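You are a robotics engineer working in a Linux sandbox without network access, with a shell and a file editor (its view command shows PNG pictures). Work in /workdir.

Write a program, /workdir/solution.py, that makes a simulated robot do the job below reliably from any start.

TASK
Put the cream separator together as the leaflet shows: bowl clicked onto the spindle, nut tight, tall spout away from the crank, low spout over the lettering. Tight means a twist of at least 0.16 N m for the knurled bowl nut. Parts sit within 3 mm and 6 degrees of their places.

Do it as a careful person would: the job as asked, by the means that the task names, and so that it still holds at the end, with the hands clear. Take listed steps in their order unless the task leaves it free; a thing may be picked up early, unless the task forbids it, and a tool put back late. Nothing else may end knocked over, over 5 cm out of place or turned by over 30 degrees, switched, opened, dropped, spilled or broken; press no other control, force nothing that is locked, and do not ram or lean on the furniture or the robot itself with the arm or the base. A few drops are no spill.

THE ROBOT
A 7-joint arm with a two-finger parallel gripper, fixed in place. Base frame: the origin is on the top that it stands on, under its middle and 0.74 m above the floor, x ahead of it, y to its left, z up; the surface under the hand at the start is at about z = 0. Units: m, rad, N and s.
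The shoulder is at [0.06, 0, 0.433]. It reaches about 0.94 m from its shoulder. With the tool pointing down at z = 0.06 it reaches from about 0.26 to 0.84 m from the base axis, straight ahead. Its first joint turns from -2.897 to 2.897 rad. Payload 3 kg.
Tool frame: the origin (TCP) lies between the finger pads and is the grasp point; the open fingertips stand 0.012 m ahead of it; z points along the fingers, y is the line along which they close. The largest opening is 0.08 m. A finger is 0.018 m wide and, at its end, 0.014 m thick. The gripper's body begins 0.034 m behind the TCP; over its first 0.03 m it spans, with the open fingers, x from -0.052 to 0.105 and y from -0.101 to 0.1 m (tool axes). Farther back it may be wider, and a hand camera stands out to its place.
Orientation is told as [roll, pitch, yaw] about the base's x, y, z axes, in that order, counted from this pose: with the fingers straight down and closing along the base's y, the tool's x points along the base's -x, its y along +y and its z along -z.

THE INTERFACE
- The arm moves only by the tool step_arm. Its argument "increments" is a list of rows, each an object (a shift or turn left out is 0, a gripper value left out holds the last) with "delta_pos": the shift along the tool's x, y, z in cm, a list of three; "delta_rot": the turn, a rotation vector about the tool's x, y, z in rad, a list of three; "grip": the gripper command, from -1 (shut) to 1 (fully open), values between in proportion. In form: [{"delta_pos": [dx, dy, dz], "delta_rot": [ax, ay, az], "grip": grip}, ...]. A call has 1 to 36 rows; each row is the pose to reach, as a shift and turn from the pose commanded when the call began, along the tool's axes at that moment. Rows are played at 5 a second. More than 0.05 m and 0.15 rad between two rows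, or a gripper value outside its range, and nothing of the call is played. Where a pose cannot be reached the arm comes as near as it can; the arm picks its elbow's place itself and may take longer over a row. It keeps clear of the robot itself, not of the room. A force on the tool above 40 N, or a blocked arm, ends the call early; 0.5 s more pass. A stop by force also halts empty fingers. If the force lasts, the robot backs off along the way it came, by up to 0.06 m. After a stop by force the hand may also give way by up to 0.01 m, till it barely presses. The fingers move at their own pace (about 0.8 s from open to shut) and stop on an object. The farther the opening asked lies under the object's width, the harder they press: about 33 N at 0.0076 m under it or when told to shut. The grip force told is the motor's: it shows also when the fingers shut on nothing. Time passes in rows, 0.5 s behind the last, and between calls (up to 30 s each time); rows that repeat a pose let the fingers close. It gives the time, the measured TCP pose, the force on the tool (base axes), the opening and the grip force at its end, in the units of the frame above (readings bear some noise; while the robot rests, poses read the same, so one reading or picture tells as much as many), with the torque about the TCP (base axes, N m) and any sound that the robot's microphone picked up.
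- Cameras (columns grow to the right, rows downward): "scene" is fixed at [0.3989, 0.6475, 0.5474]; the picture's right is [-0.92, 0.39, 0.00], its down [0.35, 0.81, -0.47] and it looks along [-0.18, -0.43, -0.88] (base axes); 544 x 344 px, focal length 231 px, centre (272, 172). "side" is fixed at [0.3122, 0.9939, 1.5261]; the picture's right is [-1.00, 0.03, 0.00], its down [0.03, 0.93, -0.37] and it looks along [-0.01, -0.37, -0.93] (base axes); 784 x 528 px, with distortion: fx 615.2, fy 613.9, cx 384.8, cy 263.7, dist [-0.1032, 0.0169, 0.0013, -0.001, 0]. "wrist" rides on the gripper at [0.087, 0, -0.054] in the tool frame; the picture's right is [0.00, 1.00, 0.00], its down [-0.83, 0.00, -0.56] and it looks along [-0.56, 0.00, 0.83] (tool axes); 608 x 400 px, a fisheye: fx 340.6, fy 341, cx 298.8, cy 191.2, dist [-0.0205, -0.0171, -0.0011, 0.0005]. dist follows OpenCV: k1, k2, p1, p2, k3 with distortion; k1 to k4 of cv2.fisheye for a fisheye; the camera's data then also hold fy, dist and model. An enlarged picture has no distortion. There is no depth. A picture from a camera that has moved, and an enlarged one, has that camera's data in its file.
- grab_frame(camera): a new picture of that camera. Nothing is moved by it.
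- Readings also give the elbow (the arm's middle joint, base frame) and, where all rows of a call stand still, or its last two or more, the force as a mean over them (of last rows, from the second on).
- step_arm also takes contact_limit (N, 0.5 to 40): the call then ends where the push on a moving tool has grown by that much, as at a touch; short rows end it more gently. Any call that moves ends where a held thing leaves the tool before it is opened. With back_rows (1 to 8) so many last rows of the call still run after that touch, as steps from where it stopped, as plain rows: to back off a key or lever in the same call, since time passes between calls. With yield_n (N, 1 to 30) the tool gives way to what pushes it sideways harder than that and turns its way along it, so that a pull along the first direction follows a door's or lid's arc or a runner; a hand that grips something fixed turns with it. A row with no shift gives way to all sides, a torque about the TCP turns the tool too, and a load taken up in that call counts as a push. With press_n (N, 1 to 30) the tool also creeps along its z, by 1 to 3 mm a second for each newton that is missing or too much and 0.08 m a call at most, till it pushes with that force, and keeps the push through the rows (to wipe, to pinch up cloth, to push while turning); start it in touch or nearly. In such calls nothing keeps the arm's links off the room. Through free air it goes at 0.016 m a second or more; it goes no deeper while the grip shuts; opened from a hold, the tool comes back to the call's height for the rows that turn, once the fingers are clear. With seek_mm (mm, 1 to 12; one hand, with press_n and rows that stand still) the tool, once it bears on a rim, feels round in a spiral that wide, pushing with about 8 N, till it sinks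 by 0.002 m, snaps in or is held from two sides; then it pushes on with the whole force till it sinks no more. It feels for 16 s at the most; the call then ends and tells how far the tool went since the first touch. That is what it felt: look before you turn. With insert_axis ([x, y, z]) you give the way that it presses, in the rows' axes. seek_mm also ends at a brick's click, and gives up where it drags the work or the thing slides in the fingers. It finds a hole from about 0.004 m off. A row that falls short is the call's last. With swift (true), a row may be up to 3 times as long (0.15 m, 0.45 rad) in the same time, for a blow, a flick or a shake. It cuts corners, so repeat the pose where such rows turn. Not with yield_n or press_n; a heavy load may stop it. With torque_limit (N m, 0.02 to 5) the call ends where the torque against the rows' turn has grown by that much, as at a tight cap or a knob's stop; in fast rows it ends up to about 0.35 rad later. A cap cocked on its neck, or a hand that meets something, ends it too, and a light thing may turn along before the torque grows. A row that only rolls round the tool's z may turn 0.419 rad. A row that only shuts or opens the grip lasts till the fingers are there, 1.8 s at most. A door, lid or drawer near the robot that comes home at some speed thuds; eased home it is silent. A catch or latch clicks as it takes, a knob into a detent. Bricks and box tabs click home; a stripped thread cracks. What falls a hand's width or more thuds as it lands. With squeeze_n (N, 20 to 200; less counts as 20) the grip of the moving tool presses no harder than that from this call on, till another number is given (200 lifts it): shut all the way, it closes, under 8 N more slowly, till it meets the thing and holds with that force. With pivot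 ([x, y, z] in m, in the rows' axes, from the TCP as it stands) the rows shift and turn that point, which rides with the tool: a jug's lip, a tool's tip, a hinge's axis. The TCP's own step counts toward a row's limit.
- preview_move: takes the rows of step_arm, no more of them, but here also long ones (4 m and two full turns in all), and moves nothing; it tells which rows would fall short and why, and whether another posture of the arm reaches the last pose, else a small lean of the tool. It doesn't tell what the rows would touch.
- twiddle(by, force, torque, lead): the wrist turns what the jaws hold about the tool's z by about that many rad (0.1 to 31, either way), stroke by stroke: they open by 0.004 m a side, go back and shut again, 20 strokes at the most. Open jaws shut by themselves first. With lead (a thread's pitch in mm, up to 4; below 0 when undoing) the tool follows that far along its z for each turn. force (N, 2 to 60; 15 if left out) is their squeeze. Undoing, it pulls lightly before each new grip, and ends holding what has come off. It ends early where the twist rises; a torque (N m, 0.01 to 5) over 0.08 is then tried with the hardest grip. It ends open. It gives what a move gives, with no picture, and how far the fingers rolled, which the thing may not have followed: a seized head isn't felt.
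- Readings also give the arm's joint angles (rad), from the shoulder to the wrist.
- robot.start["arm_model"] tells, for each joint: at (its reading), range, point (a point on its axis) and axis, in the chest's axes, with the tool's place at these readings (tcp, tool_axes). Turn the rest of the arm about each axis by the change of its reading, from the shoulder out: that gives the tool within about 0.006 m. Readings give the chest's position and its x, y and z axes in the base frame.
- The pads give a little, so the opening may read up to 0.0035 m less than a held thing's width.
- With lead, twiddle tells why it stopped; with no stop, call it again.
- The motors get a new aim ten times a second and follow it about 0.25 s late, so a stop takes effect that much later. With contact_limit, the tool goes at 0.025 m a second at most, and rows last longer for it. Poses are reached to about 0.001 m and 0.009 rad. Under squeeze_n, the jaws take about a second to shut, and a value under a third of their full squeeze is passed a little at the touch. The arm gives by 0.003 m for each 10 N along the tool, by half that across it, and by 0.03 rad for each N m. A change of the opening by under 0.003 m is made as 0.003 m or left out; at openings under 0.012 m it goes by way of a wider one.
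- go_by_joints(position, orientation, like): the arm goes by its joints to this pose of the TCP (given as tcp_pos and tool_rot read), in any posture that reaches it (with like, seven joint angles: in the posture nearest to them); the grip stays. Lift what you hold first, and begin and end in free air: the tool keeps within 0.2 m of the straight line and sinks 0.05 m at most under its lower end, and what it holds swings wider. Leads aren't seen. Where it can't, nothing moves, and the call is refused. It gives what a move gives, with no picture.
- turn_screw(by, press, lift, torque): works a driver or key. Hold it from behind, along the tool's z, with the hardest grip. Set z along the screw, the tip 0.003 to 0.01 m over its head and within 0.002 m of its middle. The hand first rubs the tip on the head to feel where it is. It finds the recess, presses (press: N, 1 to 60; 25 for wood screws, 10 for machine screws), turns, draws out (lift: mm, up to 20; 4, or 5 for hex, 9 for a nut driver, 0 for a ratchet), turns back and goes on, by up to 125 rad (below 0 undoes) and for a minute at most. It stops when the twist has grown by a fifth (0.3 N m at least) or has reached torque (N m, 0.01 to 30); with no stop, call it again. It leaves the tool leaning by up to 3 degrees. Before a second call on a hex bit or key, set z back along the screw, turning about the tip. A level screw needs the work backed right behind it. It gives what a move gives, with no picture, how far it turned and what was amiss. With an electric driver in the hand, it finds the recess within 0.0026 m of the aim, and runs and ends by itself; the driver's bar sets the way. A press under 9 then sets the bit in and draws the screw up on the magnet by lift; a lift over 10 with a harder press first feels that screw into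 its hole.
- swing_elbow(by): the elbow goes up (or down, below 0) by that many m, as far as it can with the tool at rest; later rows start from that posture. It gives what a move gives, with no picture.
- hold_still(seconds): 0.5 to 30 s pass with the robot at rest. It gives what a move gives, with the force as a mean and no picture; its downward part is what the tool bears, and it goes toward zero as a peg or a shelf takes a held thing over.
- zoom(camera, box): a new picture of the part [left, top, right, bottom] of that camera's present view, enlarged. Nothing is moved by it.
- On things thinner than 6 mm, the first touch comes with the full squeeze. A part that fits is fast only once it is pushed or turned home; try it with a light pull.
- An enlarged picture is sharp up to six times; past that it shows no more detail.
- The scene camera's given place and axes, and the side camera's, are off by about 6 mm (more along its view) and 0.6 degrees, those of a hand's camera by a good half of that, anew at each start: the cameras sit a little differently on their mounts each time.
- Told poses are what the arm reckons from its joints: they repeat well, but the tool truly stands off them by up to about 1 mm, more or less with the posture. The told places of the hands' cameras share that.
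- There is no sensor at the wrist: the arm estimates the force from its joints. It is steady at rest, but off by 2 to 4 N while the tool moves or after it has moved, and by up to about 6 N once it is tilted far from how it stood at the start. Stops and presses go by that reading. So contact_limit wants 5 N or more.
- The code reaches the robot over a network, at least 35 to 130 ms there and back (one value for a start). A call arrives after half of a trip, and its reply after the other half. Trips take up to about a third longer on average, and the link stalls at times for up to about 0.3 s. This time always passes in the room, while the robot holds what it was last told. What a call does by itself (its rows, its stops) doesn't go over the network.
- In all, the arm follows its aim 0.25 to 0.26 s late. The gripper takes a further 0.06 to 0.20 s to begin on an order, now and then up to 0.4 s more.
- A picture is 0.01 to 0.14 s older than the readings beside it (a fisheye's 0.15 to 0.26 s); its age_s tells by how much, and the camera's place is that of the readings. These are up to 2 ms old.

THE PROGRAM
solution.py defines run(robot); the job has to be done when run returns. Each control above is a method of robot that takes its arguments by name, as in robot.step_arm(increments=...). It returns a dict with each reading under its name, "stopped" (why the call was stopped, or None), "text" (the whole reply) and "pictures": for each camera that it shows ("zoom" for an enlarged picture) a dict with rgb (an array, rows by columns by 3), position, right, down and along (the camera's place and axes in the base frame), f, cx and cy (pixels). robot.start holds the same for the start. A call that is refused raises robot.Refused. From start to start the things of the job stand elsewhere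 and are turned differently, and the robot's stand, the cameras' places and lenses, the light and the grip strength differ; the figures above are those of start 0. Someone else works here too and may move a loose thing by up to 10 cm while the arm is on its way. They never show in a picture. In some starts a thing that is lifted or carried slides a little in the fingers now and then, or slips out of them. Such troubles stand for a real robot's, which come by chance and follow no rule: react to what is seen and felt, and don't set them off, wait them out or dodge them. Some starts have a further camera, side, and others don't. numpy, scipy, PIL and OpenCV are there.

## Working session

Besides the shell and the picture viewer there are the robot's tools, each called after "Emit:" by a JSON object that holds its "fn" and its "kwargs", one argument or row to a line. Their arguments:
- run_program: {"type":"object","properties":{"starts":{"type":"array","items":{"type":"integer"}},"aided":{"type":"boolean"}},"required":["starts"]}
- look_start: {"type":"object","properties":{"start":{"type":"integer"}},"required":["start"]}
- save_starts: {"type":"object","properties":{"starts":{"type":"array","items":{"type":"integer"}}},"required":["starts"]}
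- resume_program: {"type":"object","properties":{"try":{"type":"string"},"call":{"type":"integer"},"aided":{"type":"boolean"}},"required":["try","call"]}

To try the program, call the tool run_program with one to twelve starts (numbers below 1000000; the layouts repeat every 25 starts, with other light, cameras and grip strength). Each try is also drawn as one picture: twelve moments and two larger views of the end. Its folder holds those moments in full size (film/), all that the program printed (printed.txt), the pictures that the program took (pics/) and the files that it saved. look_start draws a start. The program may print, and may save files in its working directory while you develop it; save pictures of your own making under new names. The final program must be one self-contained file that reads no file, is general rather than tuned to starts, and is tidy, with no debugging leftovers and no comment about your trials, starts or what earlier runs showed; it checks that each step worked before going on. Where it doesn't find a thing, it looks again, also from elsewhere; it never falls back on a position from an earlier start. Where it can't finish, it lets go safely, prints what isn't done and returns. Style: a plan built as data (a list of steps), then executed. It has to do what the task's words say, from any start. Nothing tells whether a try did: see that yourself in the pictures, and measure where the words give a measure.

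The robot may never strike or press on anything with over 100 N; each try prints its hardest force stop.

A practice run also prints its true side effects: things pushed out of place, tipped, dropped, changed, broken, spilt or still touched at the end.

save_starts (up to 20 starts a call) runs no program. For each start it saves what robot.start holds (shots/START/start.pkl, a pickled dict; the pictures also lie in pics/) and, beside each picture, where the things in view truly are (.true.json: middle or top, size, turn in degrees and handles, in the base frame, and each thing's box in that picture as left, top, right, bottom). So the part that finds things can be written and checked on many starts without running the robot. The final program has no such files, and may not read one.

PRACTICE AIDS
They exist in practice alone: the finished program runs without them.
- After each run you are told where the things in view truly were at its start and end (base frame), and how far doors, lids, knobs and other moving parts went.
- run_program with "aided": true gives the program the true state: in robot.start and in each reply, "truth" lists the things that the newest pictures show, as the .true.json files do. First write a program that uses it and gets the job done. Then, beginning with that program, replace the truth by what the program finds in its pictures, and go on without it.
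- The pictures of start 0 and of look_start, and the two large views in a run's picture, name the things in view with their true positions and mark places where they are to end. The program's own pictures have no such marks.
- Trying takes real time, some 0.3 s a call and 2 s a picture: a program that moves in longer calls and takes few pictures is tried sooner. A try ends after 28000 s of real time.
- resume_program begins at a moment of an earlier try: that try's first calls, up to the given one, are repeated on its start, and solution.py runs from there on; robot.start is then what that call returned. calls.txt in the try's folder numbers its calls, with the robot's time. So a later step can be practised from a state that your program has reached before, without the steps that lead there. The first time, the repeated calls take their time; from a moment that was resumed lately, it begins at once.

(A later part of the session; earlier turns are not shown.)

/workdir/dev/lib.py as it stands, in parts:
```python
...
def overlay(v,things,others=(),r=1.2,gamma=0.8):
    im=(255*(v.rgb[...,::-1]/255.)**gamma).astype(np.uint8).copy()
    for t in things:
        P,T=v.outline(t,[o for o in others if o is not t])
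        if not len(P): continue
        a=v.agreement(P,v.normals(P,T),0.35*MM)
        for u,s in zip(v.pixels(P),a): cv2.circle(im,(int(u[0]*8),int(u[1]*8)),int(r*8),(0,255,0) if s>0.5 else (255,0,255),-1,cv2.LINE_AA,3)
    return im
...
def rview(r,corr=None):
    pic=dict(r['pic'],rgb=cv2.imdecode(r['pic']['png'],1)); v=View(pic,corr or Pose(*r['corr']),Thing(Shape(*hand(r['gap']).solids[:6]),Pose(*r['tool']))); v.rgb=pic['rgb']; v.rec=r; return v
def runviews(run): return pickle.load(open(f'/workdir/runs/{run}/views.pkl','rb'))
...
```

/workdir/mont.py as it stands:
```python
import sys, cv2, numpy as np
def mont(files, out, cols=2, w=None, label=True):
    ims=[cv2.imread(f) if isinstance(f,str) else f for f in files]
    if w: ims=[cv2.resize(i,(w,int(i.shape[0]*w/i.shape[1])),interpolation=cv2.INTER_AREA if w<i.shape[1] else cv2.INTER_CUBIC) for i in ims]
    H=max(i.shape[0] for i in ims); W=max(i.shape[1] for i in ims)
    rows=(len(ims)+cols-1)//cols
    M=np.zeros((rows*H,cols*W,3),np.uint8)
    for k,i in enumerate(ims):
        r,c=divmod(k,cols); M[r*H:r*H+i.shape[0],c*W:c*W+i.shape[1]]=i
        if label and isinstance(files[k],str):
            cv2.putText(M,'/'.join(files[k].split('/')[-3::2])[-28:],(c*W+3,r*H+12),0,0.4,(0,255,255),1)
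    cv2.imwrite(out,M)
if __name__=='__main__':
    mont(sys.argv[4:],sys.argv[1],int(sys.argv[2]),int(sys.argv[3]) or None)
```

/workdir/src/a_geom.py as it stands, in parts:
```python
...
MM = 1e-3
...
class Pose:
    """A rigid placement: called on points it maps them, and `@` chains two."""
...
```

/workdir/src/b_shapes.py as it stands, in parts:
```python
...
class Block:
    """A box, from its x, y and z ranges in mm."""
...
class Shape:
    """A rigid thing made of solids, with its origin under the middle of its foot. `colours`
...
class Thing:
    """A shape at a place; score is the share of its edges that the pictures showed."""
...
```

Emit:
{"fn": "run_program", "kwargs": {
  "starts": [2,10,11,12,13],
  "aided": true
}}

```text
start 2: the program ran to its end; ended at 80 s after 45 calls; force stops 0; side effects: none; picture: runs/020_start2/film.png
truly, at the start (base frame, m): copper distributor middle [0.706, 0.071, 0.012], turned 165.0 degrees; skimming disc middle [0.551, 0.276, 0.022], turned 135.0 degrees; skimming disc middle [0.524, 0.371, 0.022], turned 41.0 degrees; skimming disc middle [0.433, 0.429, 0.022], turned -16.0 degrees; skimming disc middle [0.344, 0.465, 0.022], turned -52.0 degrees; skimming disc middle [0.297, 0.53, 0.022], turned 135.0 degrees; skimming disc middle [0.233, 0.594, 0.022], turned 135.0 degrees; brass top disc middle [0.615, 0.212, 0.023], turned 135.0 degrees; bowl hood middle [0.362, 0.129, 0.064], turned -83.0 degrees; tall milk spout middle [0.423, -0.029, 0.048], turned -91.0 degrees; low cream spout middle [0.547, 0.138, 0.031], turned -45.0 degrees; float chamber middle [0.162, 0.421, 0.03], turned -168.0 degrees; copper float middle [0.001, 0.717, 0.013], turned 166.0 degrees; milk tank middle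 [0.027, 0.534, 0.044], turned 41.0 degrees; tank stopper middle [0.078, 0.361, 0.016], turned -46.0 degrees; bowl bottom middle [0.431, 0.24, 0.073], turned 135.0 degrees
truly, at the end (base frame, m): copper distributor middle [0.706, 0.071, 0.012], turned 165.0 degrees; skimming disc middle [0.551, 0.276, 0.022], turned 135.0 degrees; skimming disc middle [0.524, 0.371, 0.022], turned 41.0 degrees; skimming disc middle [0.433, 0.429, 0.022], turned -16.0 degrees; skimming disc middle [0.344, 0.465, 0.022], turned -52.0 degrees; skimming disc middle [0.297, 0.53, 0.022], turned 135.0 degrees; skimming disc middle [0.233, 0.594, 0.022], turned 135.0 degrees; brass top disc middle [0.615, 0.212, 0.023], turned 135.0 degrees; bowl hood middle [0.362, 0.129, 0.064], turned -83.0 degrees; tall milk spout middle [0.423, -0.029, 0.048], turned -91.0 degrees; low cream spout middle [0.547, 0.138, 0.031], turned -45.0 degrees; float chamber middle [0.162, 0.421, 0.03], turned -168.0 degrees; copper float middle [0.001, 0.717, 0.013], turned 166.0 degrees; milk tank middle [0.027, 0.534, 0.044], turned 41.0 degrees; tank stopper middle [0.078, 0.361, 0.016], turned -46.0 degrees; bowl bottom middle [0.431, 0.24, 0.073], turned 135.0 degrees
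2  0.354  2.304 -0.22   0.536  0.73 ] t 66.6 e [-0.1 -0.1 0.3]
J down slowly [ 1.216  0.382  0.332  2.297 -0.255  0.496  0.754] t 69.4 e [0.4 0.1 -0.1]
J across by joints [ 1.391  0.052  0.183  2.255 -0.014  0.834  0.588] t 74.2 e [-0.2 0.0 0.1]
J down [ 1.475  0.312  0.093  2.307 -0.058  0.524  0.618] t 75.6 e [0.1 -0.0 -0.1]
J down slowly [ 1.478  0.361  0.089  2.3   -0.068  0.482  0.627] t 78.2 e [-0.0 0.3 -0.1]
J up [ 1.433  0.051  0.14   2.258 -0.01   0.833  0.583] t 79.6 e [0.3 -0.4 0.2]
-----------------------------------------------------------------------------------------------------------------------------------------------------------------------------------------------------------------------------------------------------------------------------------------------------------------------------------------------------------------------------------------------------------------------------------------------------------------------------------------------------------------------------------------------------------------------------------------------------------------------------------------------------------------------------------------------------------------------------------------------------------------------------------------------------------------------------------------------------------------------------------------------------------------------------------------------------------------------------------------------------------------------------------------------------------------------------------------------------------------------------------------------------------------------------------------------------------------------------------------------------------------------------------------------------------------------------------------------------------------------------------------------------------------------------------------------------------------------------------------------------------------------------------------------------------------------------------------------------------------------------------------------------------------------------------------------------------------------------------------------------------------------------------------------------------------------------------------------------------------------------------------------------------------------------------------------------------------------------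---------------------------------------------------------------------------------------------------

start 10: the program ran to its end; ended at 34 s after 23 calls; force stops 0; side effects: none; picture: runs/020_start10/film.png
truly, at the start (base frame, m): copper distributor middle [0.681, 0.188, 0.022], turned 172.0 degrees; skimming disc middle [0.516, 0.311, 0.022], turned 135.0 degrees; skimming disc middle [0.433, 0.369, 0.022], turned 38.0 degrees; skimming disc middle [0.078, 0.364, 0.022], turned -114.0 degrees; skimming disc middle [0.298, 0.489, 0.022], turned -114.0 degrees; skimming disc middle [0.37, 0.422, 0.022], turned -126.0 degrees; skimming disc middle [0.187, 0.642, 0.022], turned -152.0 degrees; brass top disc middle [0.58, 0.248, 0.023], turned 135.0 degrees; bowl hood middle [0.327, 0.18, 0.064], turned -43.0 degrees; tall milk spout middle [0.379, -0.005, 0.047], turned 169.0 degrees; low cream spout middle [0.511, 0.173, 0.031], turned -45.0 degrees; float chamber middle [0.139, 0.52, 0.03], turned 110.0 degrees; copper float middle [-0.011, 0.763, 0.013], turned -82.0 degrees; milk tank middle [-0.035, 0.58, 0.044], turned 135.0 degrees; tank stopper middle [0.061, 0.388, 0.017], turned -102.0 degrees; bowl bottom middle [0.396, 0.276, 0.073], turned 135.0 degrees
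truly, at the end (base frame, m): copper distributor middle [0.681, 0.188, 0.022], turned 172.0 degrees; skimming disc middle [0.516, 0.311, 0.022], turned 135.0 degrees; skimming disc middle [0.433, 0.369, 0.022], turned 38.0 degrees; skimming disc middle [0.078, 0.364, 0.022], turned -114.0 degrees; skimming disc middle [0.298, 0.489, 0.022], turned -114.0 degrees; skimming disc middle [0.37, 0.422, 0.022], turned -126.0 degrees; skimming disc middle [0.187, 0.642, 0.022], turned -152.0 degrees; brass top disc middle [0.58, 0.248, 0.023], turned 135.0 degrees; bowl hood middle [0.327, 0.18, 0.064], turned -43.0 degrees; tall milk spout middle [0.379, -0.005, 0.047], turned 169.0 degrees; low cream spout middle [0.511, 0.173, 0.031], turned -45.0 degrees; float chamber middle [0.139, 0.52, 0.03], turned 110.0 degrees; copper float middle [-0.011, 0.763, 0.013], turned -82.0 degrees; milk tank middle [-0.035, 0.58, 0.044], turned 135.0 degrees; tank stopper middle [0.061, 0.388, 0.017], turned -102.0 degrees; bowl bottom middle [0.396, 0.276, 0.073], turned 135.0 degrees
  find_housing (52.9s): [0.251 0.363 0.012] 2.360 corr [0.3 1.7 -6.8] [0.3 4.1 -3.7]
--------------------------------------------------------------------------------------------------------------------------------------------------------------------------------------------------------------------------------------------------------------------------------------------------------------------------------------------------------------------------------------------------------------------------------------------------------------------------------------------------------------------------------------------------------------------------------------------------------------------------------------------------------------------------------------------------------------------------------------------------------------------------------------------------------------------------------------------------------------------------------------------------------------------------------------------------------------------------------------------------------------------------------------------------------------------------------------------------------------------------------------------------------------------------------------------------------------------------------------------------------------------------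------------------------------------------------------------------------------------------------------------------------------------------------------------------------------------------------------------------------------------------------------------------------------------------------------------------------------------------------------------------------------------------------------------------------------------------------------------------------------------------------------------------------------------------------------------------------------------------------------------------------------------------------------------------------------------------------------------------------------------------------------------------------------------------------------

start 11: the program ran to its end; ended at 32 s after 23 calls; force stops 0; side effects: none; picture: runs/020_start11/film.png
truly, at the start (base frame, m): copper distributor middle [0.634, 0.178, 0.019], turned 57.0 degrees; skimming disc middle [0.498, 0.35, 0.022], turned -127.0 degrees; skimming disc middle [0.445, 0.418, 0.022], turned -93.0 degrees; skimming disc middle [0.365, 0.509, 0.022], turned 50.0 degrees; skimming disc middle [0.29, 0.537, 0.022], turned 135.0 degrees; skimming disc middle [0.225, 0.609, 0.022], turned 121.0 degrees; skimming disc middle [0.172, 0.68, 0.022], turned 161.0 degrees; brass top disc middle [0.544, 0.283, 0.023], turned 135.0 degrees; bowl hood middle [0.272, 0.255, 0.064], turned -100.0 degrees; tall milk spout middle [0.351, 0.031, 0.046], turned -124.0 degrees; low cream spout middle [0.476, 0.208, 0.031], turned -45.0 degrees; float chamber middle [0.095, 0.57, 0.03], turned 105.0 degrees; copper float middle [0.063, 0.774, 0.023], turned 88.0 degrees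; milk tank middle [-0.071, 0.615, 0.044], turned 135.0 degrees; tank stopper middle [0.024, 0.452, 0.019], turned -34.0 degrees; bowl bottom middle [0.361, 0.311, 0.073], turned 135.0 degrees
truly, at the end (base frame, m): copper distributor middle [0.634, 0.178, 0.019], turned 57.0 degrees; skimming disc middle [0.498, 0.35, 0.022], turned -127.0 degrees; skimming disc middle [0.445, 0.418, 0.022], turned -93.0 degrees; skimming disc middle [0.365, 0.509, 0.022], turned 50.0 degrees; skimming disc middle [0.29, 0.537, 0.022], turned 135.0 degrees; skimming disc middle [0.225, 0.609, 0.022], turned 121.0 degrees; skimming disc middle [0.172, 0.68, 0.022], turned 161.0 degrees; brass top disc middle [0.544, 0.283, 0.023], turned 135.0 degrees; bowl hood middle [0.272, 0.255, 0.064], turned -100.0 degrees; tall milk spout middle [0.351, 0.031, 0.046], turned -124.0 degrees; low cream spout middle [0.476, 0.208, 0.031], turned -45.0 degrees; float chamber middle [0.095, 0.57, 0.03], turned 105.0 degrees; copper float middle [0.063, 0.774, 0.023], turned 88.0 degrees; milk tank middle [-0.071, 0.615, 0.044], turned 135.0 degrees; tank stopper middle [0.024, 0.452, 0.019], turned -34.0 degrees; bowl bottom middle [0.361, 0.311, 0.073], turned 135.0 degrees
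  find_housing (52.6s): [0.216 0.399 0.009] 2.356 corr [-1.1 0.6 0.8] [3.1 -3.9 0.9]
--------------------------------------------------------------------------------------------------------------------------------------------------------------------------------------------------------------------------------------------------------------------------------------------------------------------------------------------------------------------------------------------------------------------------------------------------------------------------------------------------------------------------------------------------------------------------------------------------------------------------------------------------------------------------------------------------------------------------------------------------------------------------------------------------------------------------------------------------------------------------------------------------------------------------------------------------------------------------------------------------------------------------------------------------------------------------------------------------------------------------------------------------------------------------------------------------------------------------------------------------------------------------------------------------------------------------------------------------------------------------------------------------------------------------------------------------------------------------------------------------------------------------------------------------------------------------------------------------------------------------------------------------------------------------------------------------------------------------------------------------------------------------------------------------------------------------------------------------------------------------------------------------------------------------------------------------------------------------------------------------------------------------------------------------------------------------------

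start 12: the program ran to its end; ended at 33 s after 23 calls; force stops 0; side effects: none; picture: runs/020_start12/film.png
truly, at the start (base frame, m): copper distributor middle [0.688, 0.127, 0.012], turned -79.0 degrees; skimming disc middle [0.481, 0.276, 0.022], turned 135.0 degrees; skimming disc middle [0.417, 0.339, 0.022], turned 135.0 degrees; skimming disc middle [0.353, 0.403, 0.022], turned 135.0 degrees; skimming disc middle [0.271, 0.443, 0.022], turned -125.0 degrees; skimming disc middle [0.062, 0.353, 0.022], turned -146.0 degrees; skimming disc middle [0.213, 0.537, 0.022], turned 171.0 degrees; brass top disc middle [0.544, 0.212, 0.023], turned 135.0 degrees; bowl hood middle [0.241, 0.127, 0.064], turned 102.0 degrees; tall milk spout middle [0.376, 0.048, 0.054], turned 150.0 degrees; low cream spout middle [0.476, 0.138, 0.031], turned -45.0 degrees; float chamber middle [0.081, 0.513, 0.03], turned 135.0 degrees; copper float middle [0.022, 0.74, 0.023], turned 24.0 degrees; milk tank middle [-0.071, 0.544, 0.044], turned 135.0 degrees; tank stopper middle [-0.001, 0.379, 0.019], turned -108.0 degrees; bowl bottom middle [0.361, 0.24, 0.073], turned 135.0 degrees
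truly, at the end (base frame, m): copper distributor middle [0.688, 0.127, 0.012], turned -79.0 degrees; skimming disc middle [0.481, 0.276, 0.022], turned 135.0 degrees; skimming disc middle [0.417, 0.339, 0.022], turned 135.0 degrees; skimming disc middle [0.353, 0.403, 0.022], turned 135.0 degrees; skimming disc middle [0.271, 0.443, 0.022], turned -125.0 degrees; skimming disc middle [0.062, 0.353, 0.022], turned -146.0 degrees; skimming disc middle [0.213, 0.537, 0.022], turned 171.0 degrees; brass top disc middle [0.544, 0.212, 0.023], turned 135.0 degrees; bowl hood middle [0.241, 0.127, 0.064], turned 102.0 degrees; tall milk spout middle [0.376, 0.048, 0.054], turned 150.0 degrees; low cream spout middle [0.476, 0.138, 0.031], turned -45.0 degrees; float chamber middle [0.081, 0.513, 0.03], turned 135.0 degrees; copper float middle [0.022, 0.74, 0.023], turned 24.0 degrees; milk tank middle [-0.071, 0.544, 0.044], turned 135.0 degrees; tank stopper middle [-0.001, 0.379, 0.019], turned -108.0 degrees; bowl bottom middle [0.361, 0.24, 0.073], turned 135.0 degrees
  find_housing (52.1s): [0.216 0.329 0.009] 2.355 corr [-1.6 0.4 -0.5] [-9.9 0.6 -1.7]
------------------------------------------------------------------------------------------------------------------------------------------------------------------------------------------------------------------------------------------------------------------------------------------------------------------------------------------------------------------------------------------------------------------------------------------------------------------------------------------------------------------------------------------------------------------------------------------------------------------------------------------------------------------------------------------------------------------------------------------------------------------------------------------------------------------------------------------------------------------------------------------------------------------------------------------------------------------------------------------------------------------------------------------------------------------------------------------------------------------------------------------------------------------------------------------------------------------------------------------------------------------------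--------------------------------------------------------------------------------------------------------------------------------------------------------------------------------------------------------------------------------------------------------------------------------------------------------------------------------------------------------------------------------------------------------------------------------------------------------------------------------------------------------------------------------------------------------------------------------------------------------------------------------------------------------------------------------------------------------------------------------------------------------------------------------------------------------

start 13: the program ran to its end; ended at 37 s after 25 calls; force stops 0; side effects: none; picture: runs/020_start13/film.png
truly, at the start (base frame, m): copper distributor middle [0.629, 0.202, 0.022], turned 41.0 degrees; skimming disc middle [0.481, 0.347, 0.022], turned 135.0 degrees; skimming disc middle [0.417, 0.41, 0.022], turned 135.0 degrees; skimming disc middle [0.37, 0.499, 0.022], turned 106.0 degrees; skimming disc middle [0.25, 0.523, 0.022], turned -39.0 degrees; skimming disc middle [0.265, 0.624, 0.022], turned 32.0 degrees; skimming disc middle [0.141, 0.728, 0.022], turned 90.0 degrees; brass top disc middle [0.544, 0.283, 0.023], turned 135.0 degrees; bowl hood middle [0.266, 0.257, 0.064], turned -133.0 degrees; tall milk spout middle [0.363, 0.041, 0.051], turned 81.0 degrees; low cream spout middle [0.476, 0.208, 0.031], turned -45.0 degrees; float chamber middle [0.081, 0.583, 0.03], turned 135.0 degrees; copper float middle [-0.005, 0.764, 0.023], turned -171.0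 degrees; milk tank middle [-0.071, 0.615, 0.044], turned 135.0 degrees; tank stopper middle [0.01, 0.445, 0.018], turned 83.0 degrees; bowl bottom middle [0.361, 0.311, 0.073], turned 135.0 degrees
truly, at the end (base frame, m): copper distributor middle [0.629, 0.202, 0.022], turned 41.0 degrees; skimming disc middle [0.481, 0.347, 0.022], turned 135.0 degrees; skimming disc middle [0.417, 0.41, 0.022], turned 135.0 degrees; skimming disc middle [0.37, 0.499, 0.022], turned 106.0 degrees; skimming disc middle [0.25, 0.523, 0.022], turned -39.0 degrees; skimming disc middle [0.265, 0.624, 0.022], turned 32.0 degrees; skimming disc middle [0.141, 0.728, 0.022], turned 90.0 degrees; brass top disc middle [0.544, 0.283, 0.023], turned 135.0 degrees; bowl hood middle [0.266, 0.257, 0.064], turned -133.0 degrees; tall milk spout middle [0.363, 0.041, 0.051], turned 81.0 degrees; low cream spout middle [0.476, 0.208, 0.031], turned -45.0 degrees; float chamber middle [0.081, 0.583, 0.03], turned 135.0 degrees; copper float middle [-0.005, 0.764, 0.023], turned -171.0 degrees; milk tank middle [-0.071, 0.615, 0.044], turned 135.0 degrees; tank stopper middle [0.01, 0.445, 0.018], turned 83.0 degrees; bowl bottom middle [0.361, 0.311, 0.073], turned 135.0 degrees
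  find_housing (52.0s): [0.215 0.4   0.01 ] 2.358 corr [-3.9 -0.2 -2.6] [-8.5 3.1 -1.2]
--------------------------------------------------------------------------------------------------------------------------------------------------------------------------------------------------------------------------------------------------------------------------------------------------------------------------------------------------------------------------------------------------------------------------------------------------------------------------------------------------------------------------------------------------------------------------------------------------------------------------------------------------------------------------------------------------------------------------------------------------------------------------------------------------------------------------------------------------------------------------------------------------------------------------------------------------------------------------------------------------------------------------------------------------------------------------------------------------------------------------------------------------------------------------------------------------------------------------------------------------------------------------------------------------------------------------------------------------------------------------------------------------------------------------------------------------------------------------------------------------------------------------------------------------------------------------------------------------------------------------------------------------------------------------------------------------------------------------------------------------------------------------------------------------------------------------------------------------------------------------------------------------------------------------------------------------------------------------------------------------------------------------------------------------------------------------------
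```

```bash
cd /workdir; grep -E "^J|plan" runs/020_start2/printed.txt | cut -c1-140; cat > tmp/t.py <<'E'
exec(open('dev/lib.py').read())
fs=[]
for s in (2,11):
    R=runviews(f'020_start{s}')
    for r in R[-2:]:
        v=rview(r); g=r['gap']/MM/2; tool=Pose(*r['tool'])
        v.gripper=Thing(Shape(Block((0,1),(0,1),(500,501))),tool)
        pads=Thing(Shape(*(Block((-9,9),(k*g,k*(g+14)),(-6,12)) for k in (-1,1))),tool)
        im=overlay(v,[pads],gamma=0.6); f=f'tmp/f{s}_{int(g)}.png'; cv2.imwrite(f,im); fs.append(f)
print(' '.join(fs))
E
python3 mont.py tmp/m.jpg 2 800 $(python3 tmp/t.py)
```

```text
J top [ 0.895 -0.318  0.073  2.67   0.038  0.789  0.035] t 35.4 e [0.2 -0.3 -0.1]
  plan [ 1.282 -0.205  0.05   2.557  0.014  0.788 -1.628] [ 1.28   0.119  0.05   2.615 -0.015  0.406 -1.606]
J across by rows [ 1.279 -0.206  0.054  2.559  0.014  0.785 -1.628] t 39.0 e [-0.2 0.3 0.0]
J swing [ 1.279 -0.206  0.054  2.559  0.016  0.784 -1.627] t 40.0 e [0.0 0.1 0.0]
J down [ 1.255  0.119  0.073  2.616 -0.023  0.405 -1.599] t 41.4 e [-0.1 -0.0 -0.1]
J swing [ 1.255  0.117  0.073  2.616 -0.023  0.407 -1.6  ] t 42.2 e [0.0 -0.1 0.2]
J down slowly [ 1.321  0.178  0.01   2.611 -0.005  0.351 -1.613] t 45.0 e [-0.1 -0.1 0.1]
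J across by joints [ 1.274 -0.206  0.059  2.557  0.016  0.792 -1.628] t 52.5 e [-0.3 -0.1 0.1]
J down [ 1.248  0.12   0.079  2.615 -0.024  0.41  -1.597] t 54.0 e [0.1 0.1 -0.1]
J down slowly [ 1.248  0.18   0.077  2.609 -0.04   0.354 -1.587] t 56.5 e [0.2 0.1 0.0]
J up [ 1.22  -0.208  0.113  2.557  0.031  0.791 -1.639] t 57.9 e [-0.1 -0.1 0.1]
J top [ 0.892 -0.319  0.08   2.669  0.037  0.787  0.044] t 61.0 e [0.1 0.1 0.1]
  plan [ 1.523  0.052  0.05   2.255 -0.004  0.835  0.576] [ 1.522  0.312  0.049  2.306 -0.031  0.525  0.595]
J across by rows [ 1.115  0.061  0.459  2.251 -0.033  0.84   0.6  ] t 63.4 e [-0.2 0.0 -0.1]
J swing [ 1.115  0.061  0.459  2.253 -0.031  0.838  0.599] t 64.3 e [0.0 -0.0 -0.1]
J down [ 1.201  0.335  0.354  2.3   -0.218  0.541  0.73 ] t 65.7 e [-0.1 0.2 0.1]
J swing [ 1.201  0.332  0.354  2.304 -0.22   0.536  0.73 ] t 66.6 e [-0.1 -0.1 0.3]
J down slowly [ 1.216  0.382  0.332  2.297 -0.255  0.496  0.754] t 69.4 e [0.4 0.1 -0.1]
J across by joints [ 1.391  0.052  0.183  2.255 -0.014  0.834  0.588] t 74.2 e [-0.2 0.0 0.1]
J down [ 1.475  0.312  0.093  2.307 -0.058  0.524  0.618] t 75.6 e [0.1 -0.0 -0.1]
J down slowly [ 1.478  0.361  0.089  2.3   -0.068  0.482  0.627] t 78.2 e [-0.0 0.3 -0.1]
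J up [ 1.433  0.051  0.14   2.258 -0.01   0.833  0.583] t 79.6 e [0.3 -0.4 0.2]
```

View /workdir/tmp/m.jpg

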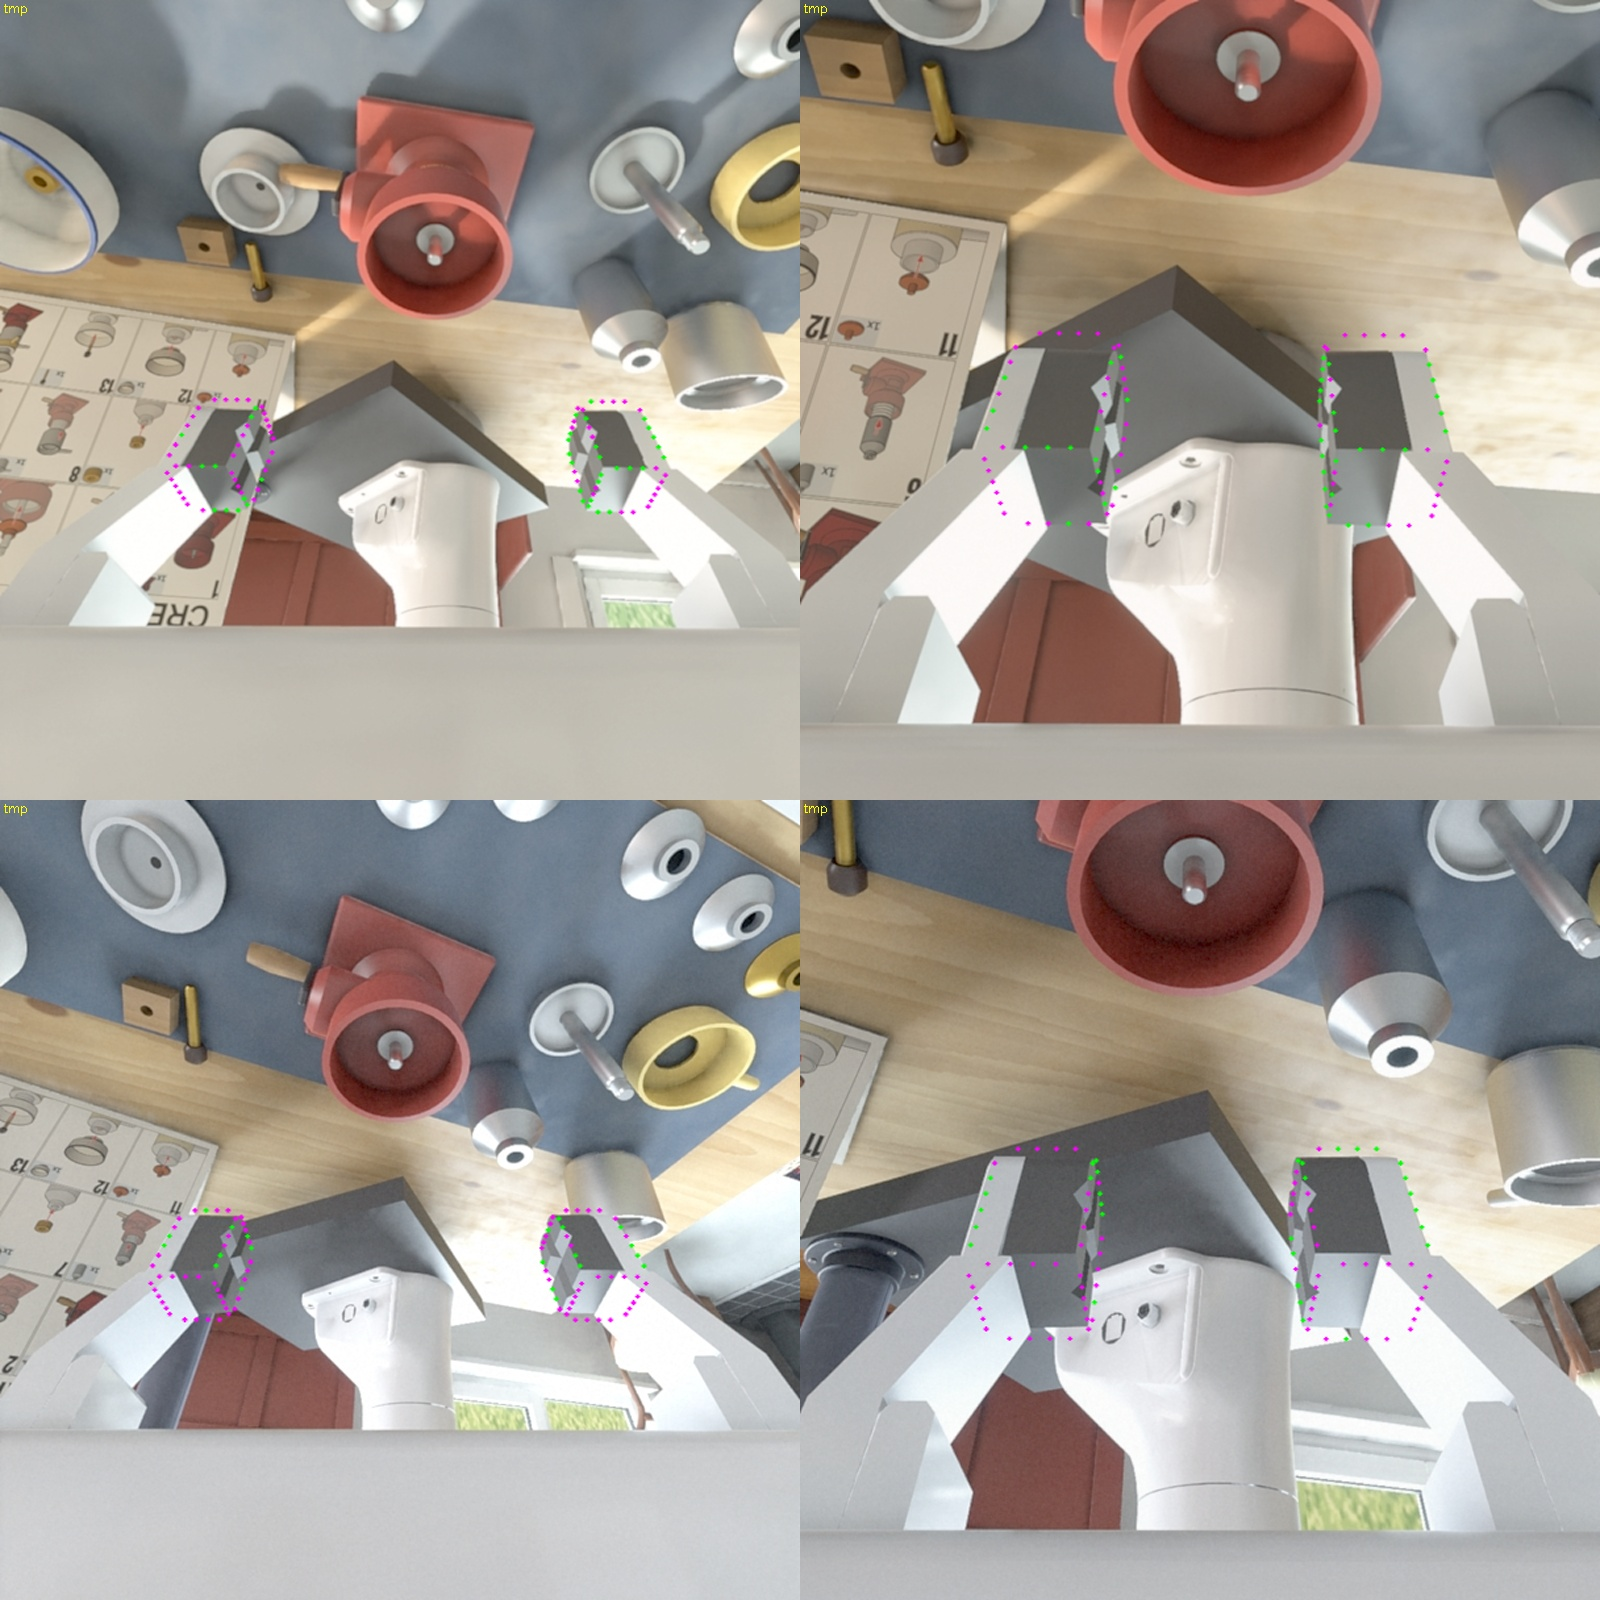

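```bash
cd /workdir && wc -l src/*.py dev/*.py && cat mk.sh
```

```text
   111 src/a_geom.py
   271 src/b_shapes.py
   116 src/c_cam.py
   146 src/d_find.py
    54 src/e_kin.py
    89 src/f_arm.py
   143 src/g_scene.py
    54 src/h_plan.py
   142 src/i_grasp.py
   369 src/j_job.py
    32 dev/base0.py
    29 dev/cam0.py
    20 dev/e1.py
    36 dev/e2.py
    27 dev/e3.py
    27 dev/e4.py
    26 dev/e5.py
    10 dev/e6.py
   101 dev/hooks.py
    49 dev/lib.py
   117 dev/meas.py
  1969 total
#!/bin/bash
# mk.sh STOP [RUN STEP] : dev build; prints the call number to resume at
cd /workdir; (cat src/*.py dev/hooks.py; echo "STOP=$1"; if [ -n "$2" ]; then echo "RESUME=('$2',$3)"; else echo "RESUME=None"; fi; [ -n "$HACK" ] && cat $HACK) > solution.py
python3 -c "import ast;ast.parse(open('solution.py').read())"
[ -n "$2" ] && grep "^== $3 " runs/$2/printed.txt; true
```

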